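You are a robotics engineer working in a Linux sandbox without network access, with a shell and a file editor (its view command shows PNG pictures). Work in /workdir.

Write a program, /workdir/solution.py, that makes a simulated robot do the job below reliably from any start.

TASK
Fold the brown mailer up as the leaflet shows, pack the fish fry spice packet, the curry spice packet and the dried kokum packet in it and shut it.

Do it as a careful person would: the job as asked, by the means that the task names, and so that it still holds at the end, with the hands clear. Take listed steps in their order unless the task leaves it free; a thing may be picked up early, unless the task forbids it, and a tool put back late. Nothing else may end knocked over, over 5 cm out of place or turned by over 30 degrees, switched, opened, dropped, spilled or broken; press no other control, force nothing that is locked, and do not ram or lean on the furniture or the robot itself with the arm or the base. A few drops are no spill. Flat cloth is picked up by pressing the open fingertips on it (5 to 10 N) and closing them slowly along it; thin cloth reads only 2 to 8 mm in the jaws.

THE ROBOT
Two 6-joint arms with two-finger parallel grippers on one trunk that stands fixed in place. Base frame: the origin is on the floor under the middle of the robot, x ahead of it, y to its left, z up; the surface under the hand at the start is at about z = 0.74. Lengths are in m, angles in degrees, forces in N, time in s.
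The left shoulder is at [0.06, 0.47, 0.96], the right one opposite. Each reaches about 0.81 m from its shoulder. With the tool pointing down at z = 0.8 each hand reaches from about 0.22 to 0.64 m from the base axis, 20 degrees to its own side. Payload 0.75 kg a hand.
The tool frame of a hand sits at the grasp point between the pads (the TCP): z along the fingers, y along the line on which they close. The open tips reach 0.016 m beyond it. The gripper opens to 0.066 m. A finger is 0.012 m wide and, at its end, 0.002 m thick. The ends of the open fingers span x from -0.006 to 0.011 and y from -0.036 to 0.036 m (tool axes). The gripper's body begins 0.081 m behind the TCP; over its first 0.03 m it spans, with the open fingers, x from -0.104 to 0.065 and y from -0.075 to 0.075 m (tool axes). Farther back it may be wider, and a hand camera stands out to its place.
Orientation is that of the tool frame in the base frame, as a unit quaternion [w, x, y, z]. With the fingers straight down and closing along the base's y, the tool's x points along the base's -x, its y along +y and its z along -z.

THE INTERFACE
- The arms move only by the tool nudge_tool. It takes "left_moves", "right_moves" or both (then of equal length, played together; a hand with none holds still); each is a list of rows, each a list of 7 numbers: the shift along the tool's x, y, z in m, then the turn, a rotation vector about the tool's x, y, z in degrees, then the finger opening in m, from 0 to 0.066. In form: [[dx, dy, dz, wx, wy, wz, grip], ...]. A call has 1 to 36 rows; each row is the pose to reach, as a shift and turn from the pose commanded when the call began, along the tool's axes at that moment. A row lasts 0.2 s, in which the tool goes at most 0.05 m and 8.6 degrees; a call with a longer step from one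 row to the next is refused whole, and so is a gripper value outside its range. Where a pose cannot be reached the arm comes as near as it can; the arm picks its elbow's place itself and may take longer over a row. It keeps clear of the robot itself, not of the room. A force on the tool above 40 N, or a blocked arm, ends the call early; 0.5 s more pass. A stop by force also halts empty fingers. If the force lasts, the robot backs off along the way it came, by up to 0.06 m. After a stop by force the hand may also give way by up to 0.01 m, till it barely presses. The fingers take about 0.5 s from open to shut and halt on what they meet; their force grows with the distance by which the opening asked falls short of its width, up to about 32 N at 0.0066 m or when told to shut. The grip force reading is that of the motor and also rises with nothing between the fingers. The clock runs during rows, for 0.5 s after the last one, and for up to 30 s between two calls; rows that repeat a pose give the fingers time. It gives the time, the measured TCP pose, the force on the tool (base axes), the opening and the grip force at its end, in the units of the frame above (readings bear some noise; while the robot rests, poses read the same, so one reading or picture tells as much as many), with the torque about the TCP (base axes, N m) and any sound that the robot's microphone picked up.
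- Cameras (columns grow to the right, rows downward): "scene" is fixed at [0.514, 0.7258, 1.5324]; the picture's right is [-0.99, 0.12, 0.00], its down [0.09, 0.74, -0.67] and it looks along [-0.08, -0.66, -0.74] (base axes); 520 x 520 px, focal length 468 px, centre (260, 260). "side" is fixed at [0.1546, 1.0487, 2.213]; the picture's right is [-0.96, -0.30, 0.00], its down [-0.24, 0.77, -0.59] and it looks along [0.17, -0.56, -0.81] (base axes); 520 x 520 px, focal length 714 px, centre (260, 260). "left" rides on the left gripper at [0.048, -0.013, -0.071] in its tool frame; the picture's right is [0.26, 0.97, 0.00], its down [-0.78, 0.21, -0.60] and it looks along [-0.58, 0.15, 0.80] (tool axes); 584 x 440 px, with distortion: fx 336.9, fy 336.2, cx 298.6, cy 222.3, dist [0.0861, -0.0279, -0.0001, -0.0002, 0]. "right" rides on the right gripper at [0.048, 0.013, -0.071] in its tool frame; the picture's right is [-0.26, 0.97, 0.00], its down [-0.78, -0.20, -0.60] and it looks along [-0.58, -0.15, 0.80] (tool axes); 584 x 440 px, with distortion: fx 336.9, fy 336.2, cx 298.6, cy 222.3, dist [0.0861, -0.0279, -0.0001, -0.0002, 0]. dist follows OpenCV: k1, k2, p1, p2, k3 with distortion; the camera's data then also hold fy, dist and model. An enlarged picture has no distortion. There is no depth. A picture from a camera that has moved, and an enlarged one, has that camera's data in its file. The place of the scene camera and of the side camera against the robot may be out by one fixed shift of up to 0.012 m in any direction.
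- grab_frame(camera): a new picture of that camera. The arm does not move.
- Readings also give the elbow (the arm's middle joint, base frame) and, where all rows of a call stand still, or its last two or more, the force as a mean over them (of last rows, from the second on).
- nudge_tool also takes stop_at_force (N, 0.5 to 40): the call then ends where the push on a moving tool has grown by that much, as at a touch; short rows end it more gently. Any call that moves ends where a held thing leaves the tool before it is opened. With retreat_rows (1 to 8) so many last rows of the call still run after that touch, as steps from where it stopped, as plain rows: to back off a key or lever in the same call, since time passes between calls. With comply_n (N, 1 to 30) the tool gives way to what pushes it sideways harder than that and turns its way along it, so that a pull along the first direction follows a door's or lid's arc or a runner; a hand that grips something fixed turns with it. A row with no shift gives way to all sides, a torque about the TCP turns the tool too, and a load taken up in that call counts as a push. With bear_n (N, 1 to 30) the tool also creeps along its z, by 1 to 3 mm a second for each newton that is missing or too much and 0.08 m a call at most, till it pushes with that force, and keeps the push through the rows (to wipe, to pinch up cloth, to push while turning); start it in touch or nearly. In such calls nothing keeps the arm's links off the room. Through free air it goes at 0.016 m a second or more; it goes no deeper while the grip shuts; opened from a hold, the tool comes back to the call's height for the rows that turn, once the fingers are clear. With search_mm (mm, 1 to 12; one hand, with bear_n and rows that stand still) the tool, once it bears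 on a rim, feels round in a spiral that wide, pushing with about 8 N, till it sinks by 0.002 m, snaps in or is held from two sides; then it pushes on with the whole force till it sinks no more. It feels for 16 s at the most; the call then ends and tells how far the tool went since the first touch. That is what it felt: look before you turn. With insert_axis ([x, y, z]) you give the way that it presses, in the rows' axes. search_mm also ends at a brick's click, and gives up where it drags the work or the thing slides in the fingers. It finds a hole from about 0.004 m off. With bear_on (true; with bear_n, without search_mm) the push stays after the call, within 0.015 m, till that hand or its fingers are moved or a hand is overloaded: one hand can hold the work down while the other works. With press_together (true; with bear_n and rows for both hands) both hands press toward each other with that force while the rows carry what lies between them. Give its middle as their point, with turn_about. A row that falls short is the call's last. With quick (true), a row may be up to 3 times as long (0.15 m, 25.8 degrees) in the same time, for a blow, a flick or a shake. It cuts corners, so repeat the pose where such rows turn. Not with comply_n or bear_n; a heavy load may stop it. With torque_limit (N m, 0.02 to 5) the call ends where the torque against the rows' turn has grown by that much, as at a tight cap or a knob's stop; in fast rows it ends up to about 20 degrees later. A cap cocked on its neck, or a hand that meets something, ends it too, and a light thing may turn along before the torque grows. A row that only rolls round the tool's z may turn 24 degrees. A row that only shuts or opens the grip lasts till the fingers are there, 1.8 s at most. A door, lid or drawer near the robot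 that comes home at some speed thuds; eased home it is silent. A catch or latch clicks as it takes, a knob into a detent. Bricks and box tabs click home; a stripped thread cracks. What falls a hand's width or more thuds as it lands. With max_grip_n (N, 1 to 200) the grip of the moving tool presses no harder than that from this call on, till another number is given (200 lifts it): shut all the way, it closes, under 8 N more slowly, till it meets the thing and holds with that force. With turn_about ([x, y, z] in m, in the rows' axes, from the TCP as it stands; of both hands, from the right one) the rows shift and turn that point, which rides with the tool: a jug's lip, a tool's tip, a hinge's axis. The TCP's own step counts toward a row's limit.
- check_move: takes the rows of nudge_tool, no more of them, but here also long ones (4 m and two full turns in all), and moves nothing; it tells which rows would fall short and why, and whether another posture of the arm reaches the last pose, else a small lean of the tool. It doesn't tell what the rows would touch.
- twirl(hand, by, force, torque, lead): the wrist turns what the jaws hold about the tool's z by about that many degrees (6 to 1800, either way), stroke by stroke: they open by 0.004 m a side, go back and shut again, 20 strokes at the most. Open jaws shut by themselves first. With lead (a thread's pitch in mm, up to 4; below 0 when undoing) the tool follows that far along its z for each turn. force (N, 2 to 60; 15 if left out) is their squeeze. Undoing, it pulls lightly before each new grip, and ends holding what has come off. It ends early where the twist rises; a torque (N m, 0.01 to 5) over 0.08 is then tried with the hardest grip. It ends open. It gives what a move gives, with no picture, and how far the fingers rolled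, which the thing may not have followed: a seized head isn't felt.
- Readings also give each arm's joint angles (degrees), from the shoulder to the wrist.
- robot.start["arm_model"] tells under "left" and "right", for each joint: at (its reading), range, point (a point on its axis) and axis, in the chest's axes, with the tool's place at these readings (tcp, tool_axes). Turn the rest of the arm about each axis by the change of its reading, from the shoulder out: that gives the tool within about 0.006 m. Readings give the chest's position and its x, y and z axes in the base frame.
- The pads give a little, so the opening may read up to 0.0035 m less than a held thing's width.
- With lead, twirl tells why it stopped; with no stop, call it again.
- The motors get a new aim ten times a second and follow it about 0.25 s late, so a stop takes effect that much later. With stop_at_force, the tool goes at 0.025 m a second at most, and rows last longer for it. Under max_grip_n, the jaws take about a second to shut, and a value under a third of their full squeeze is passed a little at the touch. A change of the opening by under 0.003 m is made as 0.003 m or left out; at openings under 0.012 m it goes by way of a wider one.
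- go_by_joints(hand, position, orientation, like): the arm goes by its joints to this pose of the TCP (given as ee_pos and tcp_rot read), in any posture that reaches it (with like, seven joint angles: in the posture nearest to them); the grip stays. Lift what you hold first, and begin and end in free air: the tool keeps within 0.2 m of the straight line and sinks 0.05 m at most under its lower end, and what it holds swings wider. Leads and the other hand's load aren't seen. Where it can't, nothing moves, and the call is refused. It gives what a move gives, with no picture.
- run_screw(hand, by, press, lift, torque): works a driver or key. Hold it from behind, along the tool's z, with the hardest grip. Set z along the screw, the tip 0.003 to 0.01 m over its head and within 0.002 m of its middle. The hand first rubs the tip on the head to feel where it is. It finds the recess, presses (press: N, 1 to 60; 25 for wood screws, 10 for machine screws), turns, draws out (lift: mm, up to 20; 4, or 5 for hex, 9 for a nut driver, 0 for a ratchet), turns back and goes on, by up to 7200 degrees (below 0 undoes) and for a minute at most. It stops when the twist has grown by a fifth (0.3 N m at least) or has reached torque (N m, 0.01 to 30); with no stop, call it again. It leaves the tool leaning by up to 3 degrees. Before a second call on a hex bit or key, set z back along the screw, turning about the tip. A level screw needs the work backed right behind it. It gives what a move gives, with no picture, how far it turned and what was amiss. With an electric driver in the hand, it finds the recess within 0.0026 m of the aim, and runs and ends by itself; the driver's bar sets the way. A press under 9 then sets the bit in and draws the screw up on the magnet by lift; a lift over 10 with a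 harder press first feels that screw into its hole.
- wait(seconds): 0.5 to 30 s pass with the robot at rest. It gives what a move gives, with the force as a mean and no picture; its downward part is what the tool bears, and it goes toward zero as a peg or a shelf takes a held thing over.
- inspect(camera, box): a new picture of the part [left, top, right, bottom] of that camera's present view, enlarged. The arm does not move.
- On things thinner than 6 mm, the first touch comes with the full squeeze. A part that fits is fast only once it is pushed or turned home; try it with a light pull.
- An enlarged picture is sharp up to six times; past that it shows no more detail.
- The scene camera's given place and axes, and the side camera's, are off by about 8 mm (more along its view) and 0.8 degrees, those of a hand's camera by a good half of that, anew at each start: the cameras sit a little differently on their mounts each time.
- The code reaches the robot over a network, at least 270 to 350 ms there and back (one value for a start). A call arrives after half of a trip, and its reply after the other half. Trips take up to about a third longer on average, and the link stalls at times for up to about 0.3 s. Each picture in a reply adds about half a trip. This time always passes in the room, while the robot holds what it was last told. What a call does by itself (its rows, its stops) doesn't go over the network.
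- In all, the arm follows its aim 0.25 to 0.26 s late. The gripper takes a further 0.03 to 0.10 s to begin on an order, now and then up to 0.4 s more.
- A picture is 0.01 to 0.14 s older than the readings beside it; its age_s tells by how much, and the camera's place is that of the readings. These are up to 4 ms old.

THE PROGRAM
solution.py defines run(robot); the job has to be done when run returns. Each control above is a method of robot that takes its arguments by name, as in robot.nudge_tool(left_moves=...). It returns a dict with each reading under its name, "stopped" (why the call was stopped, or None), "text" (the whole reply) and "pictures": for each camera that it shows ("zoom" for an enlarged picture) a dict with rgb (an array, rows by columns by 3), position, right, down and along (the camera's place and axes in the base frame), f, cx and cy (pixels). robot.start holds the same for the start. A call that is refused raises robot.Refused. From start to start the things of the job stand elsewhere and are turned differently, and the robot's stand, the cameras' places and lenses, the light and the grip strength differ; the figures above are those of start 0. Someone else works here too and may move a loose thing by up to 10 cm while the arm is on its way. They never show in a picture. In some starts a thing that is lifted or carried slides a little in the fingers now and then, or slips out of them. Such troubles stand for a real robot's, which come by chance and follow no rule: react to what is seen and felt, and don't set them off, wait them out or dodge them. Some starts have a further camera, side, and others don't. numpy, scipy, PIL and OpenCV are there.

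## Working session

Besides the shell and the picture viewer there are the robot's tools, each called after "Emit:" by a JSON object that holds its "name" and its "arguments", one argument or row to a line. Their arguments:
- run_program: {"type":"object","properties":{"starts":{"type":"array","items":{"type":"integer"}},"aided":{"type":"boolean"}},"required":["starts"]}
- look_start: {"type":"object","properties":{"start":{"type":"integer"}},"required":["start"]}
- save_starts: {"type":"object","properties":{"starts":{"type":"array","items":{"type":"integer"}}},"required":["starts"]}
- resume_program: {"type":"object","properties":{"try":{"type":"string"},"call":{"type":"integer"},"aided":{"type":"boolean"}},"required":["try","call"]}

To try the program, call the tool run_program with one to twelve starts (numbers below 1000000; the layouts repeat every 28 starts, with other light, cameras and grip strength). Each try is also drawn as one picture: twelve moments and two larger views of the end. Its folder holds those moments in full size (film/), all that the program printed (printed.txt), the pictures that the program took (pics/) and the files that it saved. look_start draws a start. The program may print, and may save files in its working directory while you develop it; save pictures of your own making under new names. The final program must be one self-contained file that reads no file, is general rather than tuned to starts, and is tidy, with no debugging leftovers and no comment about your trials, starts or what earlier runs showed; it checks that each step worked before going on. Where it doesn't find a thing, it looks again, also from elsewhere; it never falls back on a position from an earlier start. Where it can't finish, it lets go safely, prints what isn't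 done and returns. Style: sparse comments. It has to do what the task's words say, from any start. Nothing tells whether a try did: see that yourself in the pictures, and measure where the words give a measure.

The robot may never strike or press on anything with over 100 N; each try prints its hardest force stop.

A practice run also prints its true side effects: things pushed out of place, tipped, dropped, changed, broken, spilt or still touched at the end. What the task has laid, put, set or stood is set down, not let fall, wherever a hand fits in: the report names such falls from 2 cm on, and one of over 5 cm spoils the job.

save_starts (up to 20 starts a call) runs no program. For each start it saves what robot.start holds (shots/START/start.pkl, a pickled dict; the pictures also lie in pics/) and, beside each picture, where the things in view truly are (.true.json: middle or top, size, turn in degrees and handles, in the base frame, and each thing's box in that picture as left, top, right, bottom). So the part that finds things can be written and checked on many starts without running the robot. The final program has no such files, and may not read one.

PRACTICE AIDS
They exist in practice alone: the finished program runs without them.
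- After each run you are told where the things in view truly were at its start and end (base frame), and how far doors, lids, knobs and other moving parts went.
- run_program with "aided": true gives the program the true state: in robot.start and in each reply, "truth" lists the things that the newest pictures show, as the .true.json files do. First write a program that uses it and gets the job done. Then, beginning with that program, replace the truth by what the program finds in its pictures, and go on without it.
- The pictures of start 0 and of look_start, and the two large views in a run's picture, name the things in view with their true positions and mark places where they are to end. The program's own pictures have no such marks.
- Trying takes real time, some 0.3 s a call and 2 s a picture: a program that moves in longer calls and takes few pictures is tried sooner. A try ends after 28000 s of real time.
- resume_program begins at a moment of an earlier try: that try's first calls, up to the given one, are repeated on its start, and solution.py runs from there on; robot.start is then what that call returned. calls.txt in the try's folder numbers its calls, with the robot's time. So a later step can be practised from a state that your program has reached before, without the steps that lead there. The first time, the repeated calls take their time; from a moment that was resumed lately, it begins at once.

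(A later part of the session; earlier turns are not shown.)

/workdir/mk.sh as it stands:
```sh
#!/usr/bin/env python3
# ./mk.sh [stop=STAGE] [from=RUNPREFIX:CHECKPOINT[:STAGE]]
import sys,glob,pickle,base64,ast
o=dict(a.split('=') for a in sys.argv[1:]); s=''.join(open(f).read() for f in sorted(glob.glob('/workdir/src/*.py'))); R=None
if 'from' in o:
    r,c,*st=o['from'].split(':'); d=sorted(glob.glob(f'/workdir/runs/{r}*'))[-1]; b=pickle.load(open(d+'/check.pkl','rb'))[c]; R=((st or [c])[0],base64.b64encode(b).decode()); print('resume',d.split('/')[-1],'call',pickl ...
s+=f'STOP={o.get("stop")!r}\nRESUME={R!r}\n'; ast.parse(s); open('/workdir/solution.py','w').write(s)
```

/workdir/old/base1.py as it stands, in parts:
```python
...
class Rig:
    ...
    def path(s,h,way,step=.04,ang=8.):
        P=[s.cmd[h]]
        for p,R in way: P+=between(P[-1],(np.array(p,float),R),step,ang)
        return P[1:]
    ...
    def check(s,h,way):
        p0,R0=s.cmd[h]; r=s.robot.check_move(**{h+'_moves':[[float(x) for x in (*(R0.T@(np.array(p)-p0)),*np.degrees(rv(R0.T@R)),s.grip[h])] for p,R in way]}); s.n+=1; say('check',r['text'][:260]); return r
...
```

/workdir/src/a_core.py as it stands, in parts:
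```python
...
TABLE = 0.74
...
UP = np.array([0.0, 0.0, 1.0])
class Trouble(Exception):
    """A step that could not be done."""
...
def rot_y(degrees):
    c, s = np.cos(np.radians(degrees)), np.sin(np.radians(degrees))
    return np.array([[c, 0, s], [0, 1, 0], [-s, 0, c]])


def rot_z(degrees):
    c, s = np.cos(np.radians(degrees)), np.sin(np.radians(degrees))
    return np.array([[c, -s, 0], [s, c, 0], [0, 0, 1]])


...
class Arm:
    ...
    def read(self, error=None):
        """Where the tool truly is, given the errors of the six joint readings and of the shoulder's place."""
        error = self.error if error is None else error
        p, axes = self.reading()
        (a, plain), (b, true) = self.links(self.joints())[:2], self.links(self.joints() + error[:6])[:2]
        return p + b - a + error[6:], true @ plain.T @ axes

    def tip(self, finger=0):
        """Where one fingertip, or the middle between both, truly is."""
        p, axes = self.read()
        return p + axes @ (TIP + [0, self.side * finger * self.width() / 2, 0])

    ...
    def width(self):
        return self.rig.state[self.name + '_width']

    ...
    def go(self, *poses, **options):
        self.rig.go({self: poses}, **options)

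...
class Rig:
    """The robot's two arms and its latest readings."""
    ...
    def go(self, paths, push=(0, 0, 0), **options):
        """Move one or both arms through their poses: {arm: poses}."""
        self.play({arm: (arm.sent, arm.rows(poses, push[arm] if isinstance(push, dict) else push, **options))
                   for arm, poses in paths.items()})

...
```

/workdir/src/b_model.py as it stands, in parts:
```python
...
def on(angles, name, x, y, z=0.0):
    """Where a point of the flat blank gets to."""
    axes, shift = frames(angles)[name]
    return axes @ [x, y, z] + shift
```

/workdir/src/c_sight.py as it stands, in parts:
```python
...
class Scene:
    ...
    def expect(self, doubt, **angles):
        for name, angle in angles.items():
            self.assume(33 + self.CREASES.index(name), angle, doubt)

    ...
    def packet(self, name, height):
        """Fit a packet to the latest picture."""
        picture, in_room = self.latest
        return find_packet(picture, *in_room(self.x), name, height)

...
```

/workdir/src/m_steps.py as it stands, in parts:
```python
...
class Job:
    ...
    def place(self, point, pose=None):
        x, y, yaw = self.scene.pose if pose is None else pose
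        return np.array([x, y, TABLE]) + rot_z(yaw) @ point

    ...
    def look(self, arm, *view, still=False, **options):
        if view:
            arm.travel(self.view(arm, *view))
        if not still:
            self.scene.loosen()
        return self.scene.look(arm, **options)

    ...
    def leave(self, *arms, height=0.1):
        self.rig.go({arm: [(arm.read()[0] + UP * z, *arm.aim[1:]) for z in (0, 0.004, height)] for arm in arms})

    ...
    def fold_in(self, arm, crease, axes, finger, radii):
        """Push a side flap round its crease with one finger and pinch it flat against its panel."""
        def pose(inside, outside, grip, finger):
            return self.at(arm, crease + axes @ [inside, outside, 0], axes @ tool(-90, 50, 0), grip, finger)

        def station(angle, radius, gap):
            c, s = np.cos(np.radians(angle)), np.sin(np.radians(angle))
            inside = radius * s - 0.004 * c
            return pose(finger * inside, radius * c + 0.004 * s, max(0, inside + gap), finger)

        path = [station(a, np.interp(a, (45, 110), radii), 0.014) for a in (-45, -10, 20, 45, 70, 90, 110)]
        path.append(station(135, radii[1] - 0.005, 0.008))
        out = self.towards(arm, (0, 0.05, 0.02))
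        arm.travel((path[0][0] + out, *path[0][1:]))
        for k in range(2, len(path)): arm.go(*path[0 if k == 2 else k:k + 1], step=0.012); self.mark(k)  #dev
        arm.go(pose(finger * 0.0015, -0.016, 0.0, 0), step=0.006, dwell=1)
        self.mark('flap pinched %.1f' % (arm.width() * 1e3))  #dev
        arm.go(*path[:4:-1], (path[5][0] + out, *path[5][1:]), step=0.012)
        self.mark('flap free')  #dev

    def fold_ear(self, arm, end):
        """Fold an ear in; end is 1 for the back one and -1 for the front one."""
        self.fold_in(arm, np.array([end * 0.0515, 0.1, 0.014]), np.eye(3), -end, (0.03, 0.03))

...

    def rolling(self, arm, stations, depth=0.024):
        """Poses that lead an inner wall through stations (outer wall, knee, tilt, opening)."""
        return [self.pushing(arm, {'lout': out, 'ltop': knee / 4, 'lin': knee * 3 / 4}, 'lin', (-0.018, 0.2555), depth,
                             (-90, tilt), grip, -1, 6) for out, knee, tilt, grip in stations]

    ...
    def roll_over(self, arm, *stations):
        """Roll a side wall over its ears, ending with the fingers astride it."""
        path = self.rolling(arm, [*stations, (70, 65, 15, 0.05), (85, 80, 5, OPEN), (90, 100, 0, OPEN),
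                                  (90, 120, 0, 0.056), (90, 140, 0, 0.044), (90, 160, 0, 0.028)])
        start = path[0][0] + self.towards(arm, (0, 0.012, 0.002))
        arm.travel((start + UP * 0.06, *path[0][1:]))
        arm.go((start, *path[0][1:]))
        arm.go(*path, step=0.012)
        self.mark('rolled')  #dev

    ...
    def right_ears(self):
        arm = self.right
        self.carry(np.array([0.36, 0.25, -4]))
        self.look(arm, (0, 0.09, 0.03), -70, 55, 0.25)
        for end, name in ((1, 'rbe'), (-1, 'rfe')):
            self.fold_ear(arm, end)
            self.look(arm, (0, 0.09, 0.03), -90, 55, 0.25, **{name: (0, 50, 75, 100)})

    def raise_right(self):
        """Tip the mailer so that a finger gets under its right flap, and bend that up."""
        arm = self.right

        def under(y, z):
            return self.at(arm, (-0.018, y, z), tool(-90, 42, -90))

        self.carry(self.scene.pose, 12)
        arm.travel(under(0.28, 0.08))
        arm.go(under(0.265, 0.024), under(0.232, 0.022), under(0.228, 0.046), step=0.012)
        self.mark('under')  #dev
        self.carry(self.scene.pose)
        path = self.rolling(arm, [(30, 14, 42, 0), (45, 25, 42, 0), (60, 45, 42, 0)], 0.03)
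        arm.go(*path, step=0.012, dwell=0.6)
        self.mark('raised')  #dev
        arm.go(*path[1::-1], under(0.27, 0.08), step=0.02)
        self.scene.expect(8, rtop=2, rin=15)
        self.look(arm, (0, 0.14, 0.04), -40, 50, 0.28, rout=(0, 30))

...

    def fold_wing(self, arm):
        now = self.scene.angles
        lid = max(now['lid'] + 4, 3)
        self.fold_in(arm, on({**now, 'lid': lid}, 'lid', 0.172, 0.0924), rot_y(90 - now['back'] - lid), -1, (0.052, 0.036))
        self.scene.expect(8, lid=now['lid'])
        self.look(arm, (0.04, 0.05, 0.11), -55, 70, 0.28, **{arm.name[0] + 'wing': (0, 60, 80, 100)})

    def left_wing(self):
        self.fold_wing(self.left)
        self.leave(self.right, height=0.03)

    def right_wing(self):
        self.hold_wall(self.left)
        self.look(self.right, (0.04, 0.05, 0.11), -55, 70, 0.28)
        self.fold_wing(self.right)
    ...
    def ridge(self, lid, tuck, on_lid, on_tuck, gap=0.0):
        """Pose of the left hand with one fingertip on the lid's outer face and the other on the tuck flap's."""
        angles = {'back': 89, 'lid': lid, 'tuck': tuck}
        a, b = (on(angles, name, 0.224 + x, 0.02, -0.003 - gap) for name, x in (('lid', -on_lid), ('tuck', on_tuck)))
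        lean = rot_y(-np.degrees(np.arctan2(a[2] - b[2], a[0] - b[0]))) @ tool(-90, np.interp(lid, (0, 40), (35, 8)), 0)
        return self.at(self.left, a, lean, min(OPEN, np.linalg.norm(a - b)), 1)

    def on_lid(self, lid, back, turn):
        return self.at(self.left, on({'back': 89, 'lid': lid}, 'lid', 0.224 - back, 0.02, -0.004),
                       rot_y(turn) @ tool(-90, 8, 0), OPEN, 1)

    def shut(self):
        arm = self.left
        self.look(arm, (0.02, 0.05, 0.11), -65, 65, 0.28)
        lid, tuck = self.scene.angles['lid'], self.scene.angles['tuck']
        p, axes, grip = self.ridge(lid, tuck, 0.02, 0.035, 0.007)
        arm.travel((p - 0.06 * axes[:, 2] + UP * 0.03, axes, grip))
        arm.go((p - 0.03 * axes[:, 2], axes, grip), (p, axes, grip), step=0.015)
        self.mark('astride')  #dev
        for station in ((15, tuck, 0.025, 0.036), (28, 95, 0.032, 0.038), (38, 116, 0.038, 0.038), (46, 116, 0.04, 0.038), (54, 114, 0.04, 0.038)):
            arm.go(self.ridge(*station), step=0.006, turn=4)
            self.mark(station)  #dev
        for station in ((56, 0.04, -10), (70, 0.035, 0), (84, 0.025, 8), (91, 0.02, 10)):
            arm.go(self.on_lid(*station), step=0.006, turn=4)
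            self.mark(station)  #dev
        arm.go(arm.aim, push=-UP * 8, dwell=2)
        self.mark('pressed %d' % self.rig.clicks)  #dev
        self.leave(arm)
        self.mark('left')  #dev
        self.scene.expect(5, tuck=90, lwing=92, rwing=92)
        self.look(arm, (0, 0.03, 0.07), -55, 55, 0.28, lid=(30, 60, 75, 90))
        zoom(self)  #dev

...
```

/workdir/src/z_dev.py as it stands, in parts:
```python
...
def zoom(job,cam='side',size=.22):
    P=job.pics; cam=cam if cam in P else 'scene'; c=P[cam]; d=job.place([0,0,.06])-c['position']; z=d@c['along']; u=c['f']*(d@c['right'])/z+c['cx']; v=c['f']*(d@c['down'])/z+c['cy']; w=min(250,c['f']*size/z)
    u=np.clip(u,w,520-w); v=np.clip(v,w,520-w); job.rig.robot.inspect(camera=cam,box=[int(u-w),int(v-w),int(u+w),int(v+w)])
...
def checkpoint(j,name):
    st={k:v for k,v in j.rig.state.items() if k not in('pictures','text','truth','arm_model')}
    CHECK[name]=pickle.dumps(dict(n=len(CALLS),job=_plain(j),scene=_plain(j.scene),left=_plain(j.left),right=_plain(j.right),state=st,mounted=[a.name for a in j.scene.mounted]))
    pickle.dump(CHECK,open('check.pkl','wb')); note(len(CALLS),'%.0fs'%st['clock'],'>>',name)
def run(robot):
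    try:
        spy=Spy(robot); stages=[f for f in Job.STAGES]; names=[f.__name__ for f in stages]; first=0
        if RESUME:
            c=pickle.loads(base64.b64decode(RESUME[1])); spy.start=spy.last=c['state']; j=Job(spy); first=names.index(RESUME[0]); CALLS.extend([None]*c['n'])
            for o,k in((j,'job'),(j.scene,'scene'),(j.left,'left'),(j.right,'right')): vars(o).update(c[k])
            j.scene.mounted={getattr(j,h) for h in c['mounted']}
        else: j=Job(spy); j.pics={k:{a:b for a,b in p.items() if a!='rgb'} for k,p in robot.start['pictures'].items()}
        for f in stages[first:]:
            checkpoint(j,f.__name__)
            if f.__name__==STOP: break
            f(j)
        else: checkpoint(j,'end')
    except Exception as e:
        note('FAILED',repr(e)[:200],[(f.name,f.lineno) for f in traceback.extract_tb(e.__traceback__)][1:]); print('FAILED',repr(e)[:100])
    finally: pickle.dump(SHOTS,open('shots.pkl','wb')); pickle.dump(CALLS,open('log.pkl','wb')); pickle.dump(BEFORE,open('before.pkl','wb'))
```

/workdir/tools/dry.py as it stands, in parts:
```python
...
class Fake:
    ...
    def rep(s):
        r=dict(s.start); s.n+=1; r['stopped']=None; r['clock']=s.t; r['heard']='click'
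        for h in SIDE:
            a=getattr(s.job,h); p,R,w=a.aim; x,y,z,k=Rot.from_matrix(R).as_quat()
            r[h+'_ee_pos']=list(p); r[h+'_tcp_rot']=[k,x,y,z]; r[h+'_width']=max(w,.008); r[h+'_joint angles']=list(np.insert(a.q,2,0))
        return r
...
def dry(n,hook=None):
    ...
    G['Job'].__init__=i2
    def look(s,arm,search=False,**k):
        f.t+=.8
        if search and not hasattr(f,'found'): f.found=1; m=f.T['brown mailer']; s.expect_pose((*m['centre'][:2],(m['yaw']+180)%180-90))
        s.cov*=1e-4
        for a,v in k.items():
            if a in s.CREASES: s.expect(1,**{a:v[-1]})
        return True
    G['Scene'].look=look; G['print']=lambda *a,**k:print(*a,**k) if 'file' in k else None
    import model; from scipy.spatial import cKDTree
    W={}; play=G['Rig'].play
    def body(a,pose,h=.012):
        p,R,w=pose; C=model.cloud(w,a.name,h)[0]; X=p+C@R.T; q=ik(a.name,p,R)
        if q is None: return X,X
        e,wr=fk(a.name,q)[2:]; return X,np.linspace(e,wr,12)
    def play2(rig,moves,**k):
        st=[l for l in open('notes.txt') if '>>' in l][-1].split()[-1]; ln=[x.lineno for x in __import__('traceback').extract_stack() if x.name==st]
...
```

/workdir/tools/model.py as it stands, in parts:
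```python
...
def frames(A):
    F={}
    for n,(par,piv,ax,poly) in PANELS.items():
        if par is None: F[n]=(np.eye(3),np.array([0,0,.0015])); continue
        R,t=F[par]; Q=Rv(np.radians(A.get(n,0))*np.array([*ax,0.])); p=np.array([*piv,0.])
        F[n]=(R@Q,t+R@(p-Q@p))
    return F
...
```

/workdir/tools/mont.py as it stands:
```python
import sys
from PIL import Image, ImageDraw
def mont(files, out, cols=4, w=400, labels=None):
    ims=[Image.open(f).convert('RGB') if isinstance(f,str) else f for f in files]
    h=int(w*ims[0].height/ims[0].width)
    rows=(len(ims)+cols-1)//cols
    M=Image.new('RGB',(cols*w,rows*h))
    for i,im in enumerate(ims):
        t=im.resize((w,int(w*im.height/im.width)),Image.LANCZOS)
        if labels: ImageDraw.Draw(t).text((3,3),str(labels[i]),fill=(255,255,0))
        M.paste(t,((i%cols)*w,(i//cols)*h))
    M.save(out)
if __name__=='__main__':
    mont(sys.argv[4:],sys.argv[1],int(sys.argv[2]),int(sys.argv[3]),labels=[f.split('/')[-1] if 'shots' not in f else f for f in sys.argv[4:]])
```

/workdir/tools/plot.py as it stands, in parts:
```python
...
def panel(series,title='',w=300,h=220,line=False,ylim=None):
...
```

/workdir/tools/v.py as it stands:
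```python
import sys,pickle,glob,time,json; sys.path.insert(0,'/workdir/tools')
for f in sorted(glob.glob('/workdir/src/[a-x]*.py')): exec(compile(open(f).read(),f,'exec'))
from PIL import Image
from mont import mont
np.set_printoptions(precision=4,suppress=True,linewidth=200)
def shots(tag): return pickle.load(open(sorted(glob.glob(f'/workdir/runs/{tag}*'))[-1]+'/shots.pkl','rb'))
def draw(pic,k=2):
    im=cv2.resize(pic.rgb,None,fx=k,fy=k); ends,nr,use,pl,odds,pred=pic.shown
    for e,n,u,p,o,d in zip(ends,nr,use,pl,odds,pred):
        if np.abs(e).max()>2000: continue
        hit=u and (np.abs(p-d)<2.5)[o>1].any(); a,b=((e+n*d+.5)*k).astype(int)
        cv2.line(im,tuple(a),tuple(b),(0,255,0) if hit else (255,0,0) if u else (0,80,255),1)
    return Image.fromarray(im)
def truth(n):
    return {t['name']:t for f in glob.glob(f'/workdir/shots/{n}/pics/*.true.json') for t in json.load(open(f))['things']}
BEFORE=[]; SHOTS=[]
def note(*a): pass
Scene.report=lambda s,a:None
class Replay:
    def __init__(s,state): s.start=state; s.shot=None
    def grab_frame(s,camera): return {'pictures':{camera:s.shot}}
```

```bash
cd /workdir && ./lg | grep -v '^##' | cut -c1-50 | sed -n '3,14p'; cat > tools/tips.py <<'E'
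# tips.py RUN arm first last panel...: fingertips in the true mailer frame and in panels' blank coordinates
exec(open('/workdir/tools/v.py').read())
d=sorted(glob.glob(f'/workdir/runs/{sys.argv[1]}*'))[-1]; C=pickle.load(open(d+'/log.pkl','rb')); B=pickle.load(open(d+'/before.pkl','rb')); K=pickle.load(open(d+'/check.pkl','rb'))
SHORT={'front wall':'front','back wall':'back','lid':'lid','tuck flap':'tuck'}
for _s in('left','right'): SHORT.update({f'{_s} {a}':_s[0]+b for a,b in(('front ear','fe'),('back ear','be'),('outer wall','out'),('wall top','top'),('inner wall','in'),('lid wing','wing'))})
A={}; M=None
for i,c in enumerate(C,1):
    if not c or 'left_ee_pos' not in c: continue
    for t in c.get('truth') or []:
        if t['name']=='brown mailer': M=t
        elif 'now' in t: A[SHORT[t['name'][13:]]]=t['now']
    if not int(sys.argv[3])<=i<=int(sys.argv[4]): continue
    a=getattr(Rig(Replay(c)),sys.argv[2]); ck=[pickle.loads(k) for k in K.values()]; ck=([k for k in ck if k['n']>=i] or ck[-1:])[0]; a.error=ck[a.name]['error']
    R=rot_z(-((M['yaw']+180)%180-90)); F=frames(A); o=[]
    for f in (1,-1):
        p=R@(a.tip(f)-[*M['centre'][:2],TABLE]); o.append(f"{(p*1e3).round().astype(int)} "+' '.join(f'{n}{(F[n][0].T@(p-F[n][1])*1e3).round().astype(int)[::2]}' for n in sys.argv[5:]))
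    print(i,*o,sep=' | ')
E
python3 tools/tips.py 064 left 311 321 lid tuck
```

```text
311 577s l [391 117 926] [0 -1 2] F [5 -2 0] w57.0
312 579s l [362 115 917] [0 0 2] F [4 -2 0] w54.1 
313 581s l [340 112 899] [-1 -1 3] F [3 -3 1] w51.
314 584s l [331 110 883] [-2 -2 4] F [1 -2 3] w44.
315 585s l [324 109 875] [-2 -2 5] F [0 -3 2] w44.
316 587s l [319 110 867] [0 -1 6] F [1 -3 3] w46.1
317 588s l [314 111 867] [4 -1 5] F [0 2 2] w65.9 
318 589s l [305 111 863] [5 -1 5] F [0 2 3] w65.9 
319 591s l [292 112 853] [4 0 4] F [0 2 3] w65.9 |
320 592s l [286 112 845] [3 0 5] F [3 -2 7] w65.9 
321 595s l [285 113 843] [2 1 2] F [4 -4 11] w65.9
322 597s l [286 116 944] [1 3 1] F [1 -1 -1] w65.9
311 | [ 66  15 156] lid[206 -15] tuck[204  13] | [ 25  15 196] lid[246  25] tuck[254 -14]
312 | [ 42  15 149] lid[200  -6] tuck[213  22] | [ -3  15 179] lid[238  33] tuck[259  -5]
313 | [ 28  14 139] lid[193  -5] tuck[224  32] | [-23  13 148] lid[222  37] tuck[261  -4]
314 | [ 20  13 129] lid[187  -3] tuck[239  34] | [-24  12 125] lid[207  37] tuck[265  -2]
315 | [ 15  13 124] lid[185  -3] tuck[241  35] | [-29  12 115] lid[206  37] tuck[266  -2]
316 | [ 11  13 119] lid[184  -2] tuck[242  36] | [-32  12 104] lid[203  39] tuck[268  -2]
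317 | [ 15  14 118] lid[180  -2] tuck[232  43] | [-50  13 105] lid[214  54] tuck[279  -3]
318 | [  5  14 107] lid[180  -3] tuck[212  42] | [-61  13 106] lid[235  33] tuck[259  -3]
319 | [-1 13 92] lid[179  -3] tuck[209  43] | [-66  14 101] lid[244   6] tuck[236 -17]
320 | [-3 13 84] lid[179  -3] tuck[205  41] | [-68  14  95] lid[245  -7] tuck[225 -22]
321 | [-4 13 82] lid[179  -3] tuck[199  37] | [-69  14  92] lid[245 -10] tuck[226 -23]
```

```bash
cd /workdir && python3 - <<'E'
s=open('src/m_steps.py').read()
a=s.index("        for station in ((15, tuck"); b=s.index("        self.mark('pressed %d' % self.rig.clicks)  #dev\n        self.leave(arm)")
s=s[:a]+'''        arm.go(*(self.ridge(*station) for station in ((15, tuck, 0.025, 0.036), (28, 95, 0.032, 0.038), (38, 116, 0.036, 0.038))),
               step=0.008, turn=5)
        self.mark('tuck in')  #dev
        for station in ((50, 116, 0.036, 0.038), (63, 112, 0.036, 0.036)):
            arm.go(self.ridge(*station), push=-UP * 2.5, step=0.005)
            self.mark((station, (arm.read()[0] - arm.aim[0]).round(3)))  #dev
        for station in ((65, 0.036, -12), (78, 0.036, 0), (91, 0.036, 8)):
            arm.go(self.on_lid(*station), push=-UP * 3, step=0.006, turn=4)
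            self.mark((station, (arm.read()[0] - arm.aim[0]).round(3)))  #dev
        arm.go(arm.aim, push=-UP * 10, dwell=2)
'''+s[b:]
open('src/m_steps.py','w').write(s)
E
./mk.sh from=063:shut
```

```text
resume 063_start23 call 307
```

Emit:
{"name": "resume_program", "arguments": {
  "try": "063_start23",
  "call": 307,
  "aided": true
}}

```text
start 23: the program ran to its end; ended at 597 s after 15 calls; force stops 0; side effects: none; picture: runs/065_start23/film.png
truly, at the start (base frame, m): brown mailer middle [0.397, 0.313, 0.741], turned -111.0 degrees; fish fry spice packet middle [0.327, -0.259, 0.752], turned 6.0 degrees; brown mailer inside top [0.4, 0.312, 0.743], turned -111.0 degrees; curry spice packet middle [0.322, -0.164, 0.752], turned -1.0 degrees; dried kokum packet middle [0.317, -0.069, 0.752], turned 5.0 degrees; narrow parcel tray middle [0.322, -0.164, 0.745], turned 3.0 degrees; brown mailer right front ear middle [0.272, 0.23, 0.741], turned to -0.0 degrees (shut 90.0, open 0.0); brown mailer right outer wall middle [0.347, 0.183, 0.741], turned to -0.0 degrees (shut 90.0, open 0.0); brown mailer right inner wall middle [0.319, 0.109, 0.741], turned to 0.0 degrees (shut 90.0, open 0.0); brown mailer front wall middle [0.315, 0.345, 0.741], turned to -0.0 degrees (shut 90.0, open 0.0); brown mailer right wall top middle [0.332, 0.145, 0.741], turned to 0.0 degrees (shut 90.0, open 0.0); brown mailer right back ear middle [0.434, 0.168, 0.741], turned to 0.0 degrees (shut 90.0, open 0.0); brown mailer back wall middle [0.479, 0.282, 0.741], turned to -0.0 degrees (shut 90.0, open 0.0); brown mailer left front ear middle [0.359, 0.459, 0.741], turned to -0.0 degrees (shut 90.0, open 0.0); brown mailer right lid wing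 middle [0.516, 0.141, 0.741], turned to 0.0 degrees (shut 90.0, open 0.0); brown mailer left outer wall middle [0.446, 0.444, 0.741], turned to -0.0 degrees (shut 90.0, open 0.0)
truly, at the end (base frame, m): brown mailer middle [0.33, 0.1, 0.741], turned -91.0 degrees; dried kokum packet middle [0.328, 0.092, 0.783], turned -91.0 degrees; brown mailer left wall top middle [0.333, 0.2, 0.814], turned to 93.4 degrees (shut 90.0, open 0.0); brown mailer right wall top middle [0.328, 0.0, 0.814], turned to 93.7 degrees (shut 90.0, open 0.0); brown mailer left front ear middle [0.304, 0.201, 0.777], turned to 89.5 degrees (shut 90.0, open 0.0); brown mailer left lid wing middle [0.335, 0.191, 0.786], turned to 93.3 degrees (shut 90.0, open 0.0); brown mailer left outer wall middle [0.333, 0.204, 0.778], turned to 89.6 degrees (shut 90.0, open 0.0); brown mailer left inner wall middle [0.333, 0.197, 0.778], turned to 86.0 degrees (shut 90.0, open 0.0); brown mailer right outer wall middle [0.328, -0.003, 0.778], turned to 89.6 degrees (shut 90.0, open 0.0); brown mailer right lid wing middle [0.33, 0.01, 0.786], turned to 92.8 degrees (shut 90.0, open 0.0); brown mailer right inner wall middle [0.328, 0.004, 0.778], turned to 85.8 degrees (shut 90.0, open 0.0); brown mailer lid middle [0.33, 0.1, 0.812], turned to 91.4 degrees (shut 90.0, open 0.0); brown mailer front wall middle [0.278, 0.102, 0.778], turned to 89.3 degrees (shut 90.0, open 0.0); brown mailer tuck flap middle [0.281, 0.101, 0.777], turned to 88.3 degrees (shut 90.0, open 0.0); narrow parcel tray middle [0.32, -0.172, 0.745], turned 2.0 degrees; brown mailer back wall middle [0.381, 0.099, 0.778], turned to 91.0 degrees (shut 90.0, open 0.0)
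truly, parts that move: brown mailer right front ear turns from 90 (shut) to 0 (open) degrees: -0 at the start, -0 to -0 on the way, -0 at the end; brown mailer right outer wall turns from 90 (shut) to 0 (open) degrees: -0 at the start, -0 to 89.7 on the way, 89.6 at the end; brown mailer right inner wall turns from 90 (shut) to 0 (open) degrees: 0 at the start, 0 to 85.8 on the way, 85.8 at the end; brown mailer front wall turns from 90 (shut) to 0 (open) degrees: -0 at the start, -0 to 89.6 on the way, 89.3 at the end; brown mailer right wall top turns from 90 (shut) to 0 (open) degrees: 0 at the start, 0 to 93.8 on the way, 93.7 at the end; brown mailer right back ear turns from 90 (shut) to 0 (open) degrees: 0 at the start, 0 to 89.5 on the way, 89.5 at the end; brown mailer back wall turns from 90 (shut) to 0 (open) degrees: -0 at the start, -0 to 91.1 on the way, 91 at the end; brown mailer left front ear turns from 90 (shut) to 0 (open) degrees: -0 at the start, -0 to 89.5 on the way, 89.5 at the end
```

```bash
cd /workdir && ./nt | sed -E 's/ ([lr](fe|be|in|top|out)|back)=[^ ]*//g'; ./zm l -1
```

```text
== 065_start23
307 570s >> shut
309 look l 79 4 -3 1.5 front=92(90) tuck=72(74) lwing=97(93) rwing=50(93)?
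311 astride | 332 96 -1 -2/0 front=90 lwing=93 rwing=93 tuck=74
312 tuck in | 332 96 -1 -2/0 front=90 lid=31 lwing=93 rwing=93 tuck=117
313 ((50, 116, .036, .038), array([-.002, -.002, .003])) | 332 96 -1 -2/0 front=90 lid=43 lwing=93 rwing=93 tuck=118
314 ((63, 112, .036, .036), array([-.002, -.002, .001])) | 332 96 -1 -2/0 front=90 lid=58 lwing=93 rwing=93 tuck=116
315 ((65, .036, -12), array([.004, .001, .003])) | 332 97 -1 -2/0 front=89 lid=53 lwing=93 rwing=93 tuck=109
316 ((78, .036, 0), array([.002, .001, .001])) | 332 97 -1 -2/0 front=89 lid=72 lwing=93 rwing=93 tuck=104
317 ((91, .036, 8), array([.002, .001, .001])) | 332 97 -1 -2/0 front=89 lid=87 lwing=93 rwing=93 tuck=93
318 pressed 0 | 331 100 -1 -1/0 front=89 lid=92 lwing=93 rwing=93 tuck=88
319 left | 330 100 -1 -1/0 front=89 lid=91 lwing=93 rwing=93 tuck=88
321 look l 51/69/89/93 7 -3 .2 front=88(89) lid=89(91) tuck=86(88) lwing=95(93)? rwing=92(93)?
322 595s >> end
1
```

View /workdir/runs/065_start23/film.png

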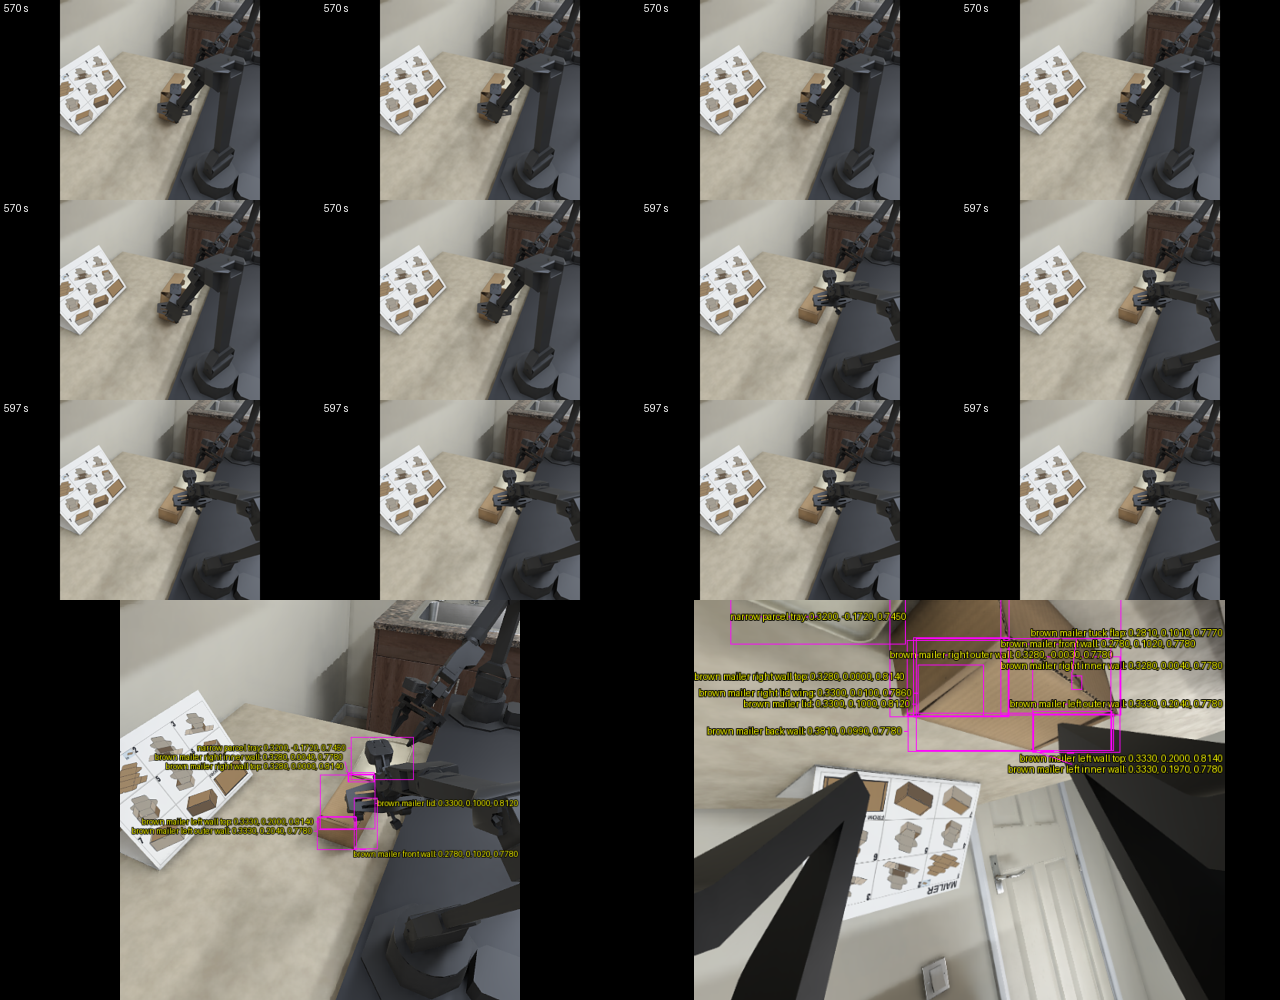

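```bash
cd /workdir && grep -h "ear pinched\|ear free" runs/05[3-6]*/notes.txt | cut -c1-170 | tail -8; python3 - <<'E'
s=open('src/m_steps.py').read()
s=s.replace("        for k in range(2, len(path)): arm.go(*path[0 if k == 2 else k:k + 1], step=0.012); self.mark(k)  #dev\n","        arm.go(*path, step=0.012)\n")
s=s.replace("        self.mark('flap pinched %.1f' % (arm.width() * 1e3))  #dev\n","        self.mark('flap pinched %.1f' % (arm.width() * 1e3))  #dev\n        double = 0.0035 < arm.width() < 0.008\n")
s=s.replace("        self.mark('flap free')  #dev\n","        self.mark('flap free')  #dev\n        return double\n")
s=s.replace("and pinch it flat against its panel.","and pinch it flat; tell whether both layers were felt.")
a=s.index("    def fold_ear("); b=s.index("    def rolling(")
s=s[:a]+'''    def fold_ears(self, arm, *view):
        for end, name in ((1, arm.name[0] + 'be'), (-1, arm.name[0] + 'fe')):
            for _ in range(3):
                if self.fold_in(arm, np.array([end * 0.0515, 0.1, 0.014]), np.eye(3), -end, (0.03, 0.03)):
                    break
                self.look(arm, *view, **{name: (0, 40, 80)})
            else:
                raise Trouble(f'an ear on the {arm.name} does not fold in')
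            self.scene.expect(3, **{name: 97})

    def left_ears(self):
        self.fold_ears(self.left, (0, 0.09, 0.03), -80, 40, 0.25)

'''+s[b:]
a=s.index("        for end, name in ((1, 'rbe'), (-1, 'rfe')):"); b=s.index("    def raise_right(")
s=s[:a]+"        self.fold_ears(arm, (0, 0.09, 0.03), -70, 55, 0.25)\n        self.look(arm, (0, 0.13, 0.02), -80, 55, 0.27)\n\n"+s[b:]
a=s.index("    def fold_wing("); b=s.index("    def left_wing(")
s=s[:a]+'''    def fold_wing(self, arm):
        name = arm.name[0] + 'wing'
        for _ in range(3):
            now = self.scene.angles
            lid = max(now['lid'] + 4, 3)
            crease = on({**now, 'lid': lid}, 'lid', 0.172, 0.0924)
            if self.fold_in(arm, crease, rot_y(90 - now['back'] - lid), -1, (0.052, 0.036)):
                self.scene.expect(2, **{name: 94, 'lid': lid - 4})
                return
            self.scene.expect(8, lid=lid)
            self.look(arm, (0.04, 0.05, 0.11), -55, 70, 0.28, **{name: (0, 30, 70)})
        raise Trouble(f'the {arm.name} wing does not fold in')

'''+s[b:]
s=s.replace("(63, 112, 0.036, 0.036)","(66, 111, 0.036, 0.035)").replace("((65, 0.036, -12), (78, 0.036, 0), (91, 0.036, 8))","((73, 0.036, -12), (82, 0.036, 0), (91, 0.036, 8))")
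open('src/m_steps.py','w').write(s)
s=open('src/z_dev.py').read()
s=s.replace("            f(j)\n","""            f(j)
            bad=[(n,T[n]['now']) for n,lo in WANT.get(f.__name__,{}).items() if n in T and T[n]['now']<lo]
            if bad: zoom(j); checkpoint(j,'bad'); raise Exception(f'truth after {f.__name__}: {bad}')
""").replace("def run(robot):","""WANT=dict(raise_back=dict(back=20),set_back=dict(back=65),lift_front=dict(front=14),raise_front=dict(front=65),left_ears=dict(lfe=75,lbe=75),left_side=dict(lout=75),left_latch=dict(ltop=70,back=85),
          right_ears=dict(rfe=75,rbe=75),raise_right=dict(rout=14),right_side=dict(rout=75),right_latch=dict(rtop=70),fold_tuck=dict(tuck=55),left_wing=dict(lwing=85),right_wing=dict(rwing=85),shut=dict(lid=85,tuck=80))
def run(robot):""")
s=s.replace("print('FAILED',repr(e)[:100])","print('FAILED',repr(e)[:100]); zoom(j)")
open('src/z_dev.py','w').write(s)
s=open('tools/dry.py').read()
s=s.replace("r[h+'_width']=max(w,.008)","r[h+'_width']=max(w,.055 if getattr(s,'packing',0) else .006)")
s=s.replace("    G['Scene'].look=look;","""    def packet(s,name,height):
        f.packing=len(f.job.packed)<2 or height<.76
        if height>.7525 or abs(height-.751)<1e-4: return np.array([*f.job.place((0,0,.02)),90]),1
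        t=[v for a,v in f.T.items() if a.startswith(name)][0]; return np.array([*t['centre'],t['yaw']]),1
    G['Scene'].packet=packet; G['Scene'].snap=lambda s,a:None; G['WANT']={}
    pull=G['Job'].pull
    def pull2(s,spot):
        pull(s,spot); t=min((v for a,v in f.T.items() if 'packet' in a),key=lambda v:np.linalg.norm(v['centre']-spot[:3])); t['centre']=[*s.right.aim[0][:2],.752]
    G['Job'].pull=pull2
    G['Scene'].look=look;""")
open('tools/dry.py','w').write(s)
E
./mk.sh; time python3 tools/dry.py 23 25 8 2>&1 | cut -c1-600
```

```text
120 ear pinched | 396 241 -1 -9/0 back=88 front=90 lbe=172 lwing=-13 rbe=-18 rfe=-4
121 ear free | 396 241 0 -8/0 front=90 lbe=95 lwing=-3 rbe=-18 rfe=-4
126 ear pinched | 398 239 0 -10/0 back=81 front=90 lbe=95 lfe=172 rbe=-18 rfe=-4
127 ear free | 398 239 0 -10/0 back=81 front=90 lbe=95 lfe=93 rbe=-18 rfe=-3
169 ear pinched | 357 253 -1 -3/0 back=89 lbe=90 lfe=90 lin=100 lout=90 ltop=80 rbe=172 rfe=-3 rwing=-10
170 ear free | 357 253 -1 -3/0 lbe=90 lfe=90 lin=100 lout=90 ltop=80 rbe=94 rfe=-3 rwing=-10
175 ear pinched | 359 255 0 -2/0 front=90 lbe=90 lfe=90 lin=100 lout=90 ltop=80 lwing=-3 rbe=94 rfe=172
176 ear free | 359 255 -1 -2/0 front=90 lbe=90 lfe=90 lin=100 lout=90 ltop=80 rbe=94 rfe=93
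23 242 calls 543 s  21x LEAN right 5.5 -31.0 [0.4  0.18 0.75]
25 252 calls 561 s  21x LEAN right 5.5 -31.0 [0.4  0.18 0.75]
8 242 calls 540 s  21x LEAN right 5.5 -31.0 [0.4  0.18 0.75]
real	0m4.912s
user	0m4.357s
sys	0m0.346s
```

```bash
cd /workdir && sed -i 's/self.scene.expect(3, \*\*{name: 97})/self.scene.expect(2, **{name: 94})/' src/m_steps.py && ./mk.sh && python3 tools/dry.py all 2>&1 | cut -c1-400
```

```text
0 242 calls 536 s  21x LEAN right 5.5 -31.0 [0.4  0.18 0.75]
```

Emit:
{"name": "run_program", "arguments": {
  "starts": [0,5],
  "aided": true
}}

```text
start 0: the program ran to its end; ended at 260 s after 138 calls; force stops 0; side effects: none; picture: runs/066_start0/film.png
truly, at the start (base frame, m): brown mailer middle [0.381, 0.212, 0.741], turned -76.0 degrees; fish fry spice packet middle [0.361, -0.252, 0.752], turned -93.0 degrees; brown mailer inside top [0.385, 0.213, 0.743], turned -76.0 degrees; curry spice packet middle [0.455, -0.262, 0.752], turned -100.0 degrees; dried kokum packet middle [0.55, -0.271, 0.752], turned -94.0 degrees; brown mailer right front ear middle [0.327, 0.072, 0.741], turned to -0.0 degrees (shut 90.0, open 0.0); brown mailer right outer wall middle [0.416, 0.076, 0.741], turned to -0.0 degrees (shut 90.0, open 0.0); brown mailer front wall middle [0.296, 0.19, 0.741], turned to -0.0 degrees (shut 90.0, open 0.0); brown mailer right wall top middle [0.425, 0.038, 0.741], turned to 0.0 degrees (shut 90.0, open 0.0); brown mailer right inner wall middle [0.435, 0.0, 0.741], turned to 0.0 degrees (shut 90.0, open 0.0); brown mailer right back ear middle [0.495, 0.114, 0.741], turned to 0.0 degrees (shut 90.0, open 0.0); brown mailer back wall middle [0.466, 0.234, 0.741], turned to -0.0 degrees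 (shut 90.0, open 0.0); brown mailer left front ear middle [0.267, 0.309, 0.741], turned to -0.0 degrees (shut 90.0, open 0.0); brown mailer left outer wall middle [0.346, 0.347, 0.741], turned to -0.0 degrees (shut 90.0, open 0.0); brown mailer right lid wing middle [0.578, 0.14, 0.741], turned to 0.0 degrees (shut 90.0, open 0.0); brown mailer lid middle [0.55, 0.255, 0.741], turned to -0.0 degrees (shut 90.0, open 0.0)
truly, at the end (base frame, m): brown mailer middle [0.399, 0.236, 0.741], turned -109.0 degrees; fish fry spice packet middle [0.361, -0.252, 0.752], turned -93.0 degrees; brown mailer inside top [0.402, 0.234, 0.743], turned -109.0 degrees; curry spice packet middle [0.455, -0.262, 0.752], turned -100.0 degrees; dried kokum packet middle [0.55, -0.271, 0.752], turned -94.0 degrees; brown mailer right front ear middle [0.29, 0.144, 0.77], turned to -1.4 degrees (shut 90.0, open 0.0); brown mailer right outer wall middle [0.352, 0.104, 0.741], turned to -0.0 degrees (shut 90.0, open 0.0); brown mailer front wall middle [0.331, 0.26, 0.771], turned to 55.6 degrees (shut 90.0, open 0.0); brown mailer right back ear middle [0.417, 0.1, 0.775], turned to -12.2 degrees (shut 90.0, open 0.0); brown mailer right wall top middle [0.339, 0.066, 0.742], turned to 0.7 degrees (shut 90.0, open 0.0); brown mailer back wall middle [0.453, 0.217, 0.778], turned to 80.5 degrees (shut 90.0, open 0.0); brown mailer right inner wall middle [0.326, 0.029, 0.742], turned to 0.0 degrees (shut 90.0, open 0.0); brown mailer right lid wing middle [0.451, 0.091, 0.849], turned to -6.5 degrees (shut 90.0, open 0.0); brown mailer left lid wing middle [0.529, 0.316, 0.85], turned to -2.4 degrees (shut 90.0, open 0.0); brown mailer left inner wall middle [0.471, 0.442, 0.743], turned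 to 0.6 degrees (shut 90.0, open 0.0); brown mailer left wall top middle [0.458, 0.405, 0.742], turned to 0.6 degrees (shut 90.0, open 0.0)
truly, parts that move: brown mailer right front ear turns from 90 (shut) to 0 (open) degrees: -0 at the start, -3.2 to 0.4 on the way, -1.4 at the end; brown mailer right outer wall turns from 90 (shut) to 0 (open) degrees: -0 at the start, -0.1 to 2.2 on the way, -0 at the end; brown mailer front wall turns from 90 (shut) to 0 (open) degrees: -0 at the start, -0 to 124.3 on the way, 55.6 at the end; brown mailer right wall top turns from 90 (shut) to 0 (open) degrees: 0 at the start, -0.2 to 1 on the way, 0.7 at the end; brown mailer right inner wall turns from 90 (shut) to 0 (open) degrees: 0 at the start, 0 to 0.2 on the way, 0 at the end; brown mailer right back ear turns from 90 (shut) to 0 (open) degrees: 0 at the start, -27.9 to 0 on the way, -12.2 at the end; brown mailer back wall turns from 90 (shut) to 0 (open) degrees: -0 at the start, -0 to 146.7 on the way, 80.5 at the end; brown mailer left front ear turns from 90 (shut) to 0 (open) degrees: -0 at the start, -0 to 62.6 on the way, 18.7 at the end
FAILED Trouble('an ear on the left does not fold in')

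start 5: the program ran to its end; ended at 174 s after 99 calls; force stops 0; side effects: spice mailer is still touched; picture: runs/066_start5/film.png
truly, at the start (base frame, m): brown mailer middle [0.388, 0.196, 0.741], turned -65.0 degrees; fish fry spice packet middle [0.463, -0.199, 0.752], turned -135.0 degrees; brown mailer inside top [0.391, 0.198, 0.743], turned -65.0 degrees; curry spice packet middle [0.526, -0.27, 0.752], turned -142.0 degrees; dried kokum packet middle [0.589, -0.34, 0.752], turned -136.0 degrees; brown mailer front wall middle [0.308, 0.159, 0.741], turned to -0.0 degrees (shut 90.0, open 0.0); brown mailer right front ear middle [0.362, 0.048, 0.741], turned to -0.0 degrees (shut 90.0, open 0.0); brown mailer right outer wall middle [0.447, 0.07, 0.741], turned to -0.0 degrees (shut 90.0, open 0.0); brown mailer right wall top middle [0.465, 0.033, 0.741], turned to 0.0 degrees (shut 90.0, open 0.0); brown mailer left front ear middle [0.257, 0.27, 0.741], turned to -0.0 degrees (shut 90.0, open 0.0); brown mailer back wall middle [0.467, 0.234, 0.741], turned to -0.0 degrees (shut 90.0, open 0.0); brown mailer right back ear middle [0.518, 0.122, 0.741], turned to 0.0 degrees (shut 90.0, open 0.0); brown mailer right inner wall middle [0.481, -0.002, 0.741], turned to 0.0 degrees (shut 90.0, open 0.0); brown mailer left outer wall middle [0.328, 0.323, 0.741], turned to -0.0 degrees (shut 90.0, open 0.0); brown mailer left back ear middle [0.413, 0.344, 0.741], turned to 0.0 degrees (shut 90.0, open 0.0); brown mailer left wall top middle [0.311, 0.359, 0.741], turned to 0.0 degrees (shut 90.0, open 0.0)
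truly, at the end (base frame, m): brown mailer middle [0.375, 0.248, 0.741], turned -90.0 degrees; fish fry spice packet middle [0.463, -0.199, 0.752], turned -135.0 degrees; brown mailer inside top [0.379, 0.248, 0.743], turned -90.0 degrees; curry spice packet middle [0.526, -0.27, 0.752], turned -142.0 degrees; dried kokum packet middle [0.589, -0.34, 0.752], turned -136.0 degrees; brown mailer right outer wall middle [0.375, 0.108, 0.742], turned to 0.1 degrees (shut 90.0, open 0.0); brown mailer right back ear middle [0.441, 0.126, 0.774], turned to -17.6 degrees (shut 90.0, open 0.0); brown mailer back wall middle [0.435, 0.248, 0.777], turned to 76.8 degrees (shut 90.0, open 0.0); brown mailer right wall top middle [0.375, 0.068, 0.742], turned to -0.1 degrees (shut 90.0, open 0.0); brown mailer right front ear middle [0.288, 0.126, 0.742], turned to 1.2 degrees (shut 90.0, open 0.0); brown mailer front wall middle [0.288, 0.248, 0.742], turned to 0.0 degrees (shut 90.0, open 0.0); brown mailer right lid wing middle [0.48, 0.129, 0.845], turned to -9.1 degrees (shut 90.0, open 0.0); brown mailer left front ear middle [0.289, 0.368, 0.753], turned to 29.2 degrees (shut 90.0, open 0.0); brown mailer right inner wall middle [0.375, 0.029, 0.742], turned to 0.1 degrees (shut 90.0, open 0.0); brown mailer lid middle [0.478, 0.248, 0.849], turned to -30.2 degrees (shut 90.0, open 0.0); brown mailer left wall top middle [0.376, 0.428, 0.742], turned to -0.1 degrees (shut 90.0, open 0.0)
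truly, parts that move: brown mailer front wall turns from 90 (shut) to 0 (open) degrees: -0 at the start, -0 to 0.1 on the way, 0 at the end; brown mailer right front ear turns from 90 (shut) to 0 (open) degrees: -0 at the start, -0 to 1.3 on the way, 1.2 at the end; brown mailer right outer wall turns from 90 (shut) to 0 (open) degrees: -0 at the start, -0 to 1 on the way, 0.1 at the end; brown mailer right wall top turns from 90 (shut) to 0 (open) degrees: 0 at the start, -0.2 to 0 on the way, -0.1 at the end; brown mailer left front ear turns from 90 (shut) to 0 (open) degrees: -0 at the start, -0 to 63.1 on the way, 29.2 at the end; brown mailer back wall turns from 90 (shut) to 0 (open) degrees: -0 at the start, -0.1 to 149.6 on the way, 76.8 at the end; brown mailer right back ear turns from 90 (shut) to 0 (open) degrees: 0 at the start, -36.6 to 0.9 on the way, -17.6 at the end; brown mailer right inner wall turns from 90 (shut) to 0 (open) degrees: 0 at the start, 0 to 0.2 on the way, 0.1 at the end
FAILED Refused('it found no way there; nothing moved')
```

```bash
cd /workdir; for d in $(ls -d runs/* | tail -2); do echo $d; grep -c . $d/notes.txt; grep '>>\|FAILED' $d/notes.txt | tail -3 | cut -c1-250; done
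```

```text
runs/066_start0
53
113 208s >> hold_front
119 220s >> left_ears
FAILED Trouble('an ear on the left does not fold in') [('left_ears', 1055), ('fold_ears', 1051)]
runs/066_start5
36
68 118s >> set_back
84 151s >> lift_front
FAILED Refused('it found no way there; nothing moved') [('lift_front', 994), ('lift_flap', 877), ('look', 791), ('travel', 221), ('travel', 281), ('jump', 227), ('call', 1451), ('call', 67), ('_answer', 53)]
```

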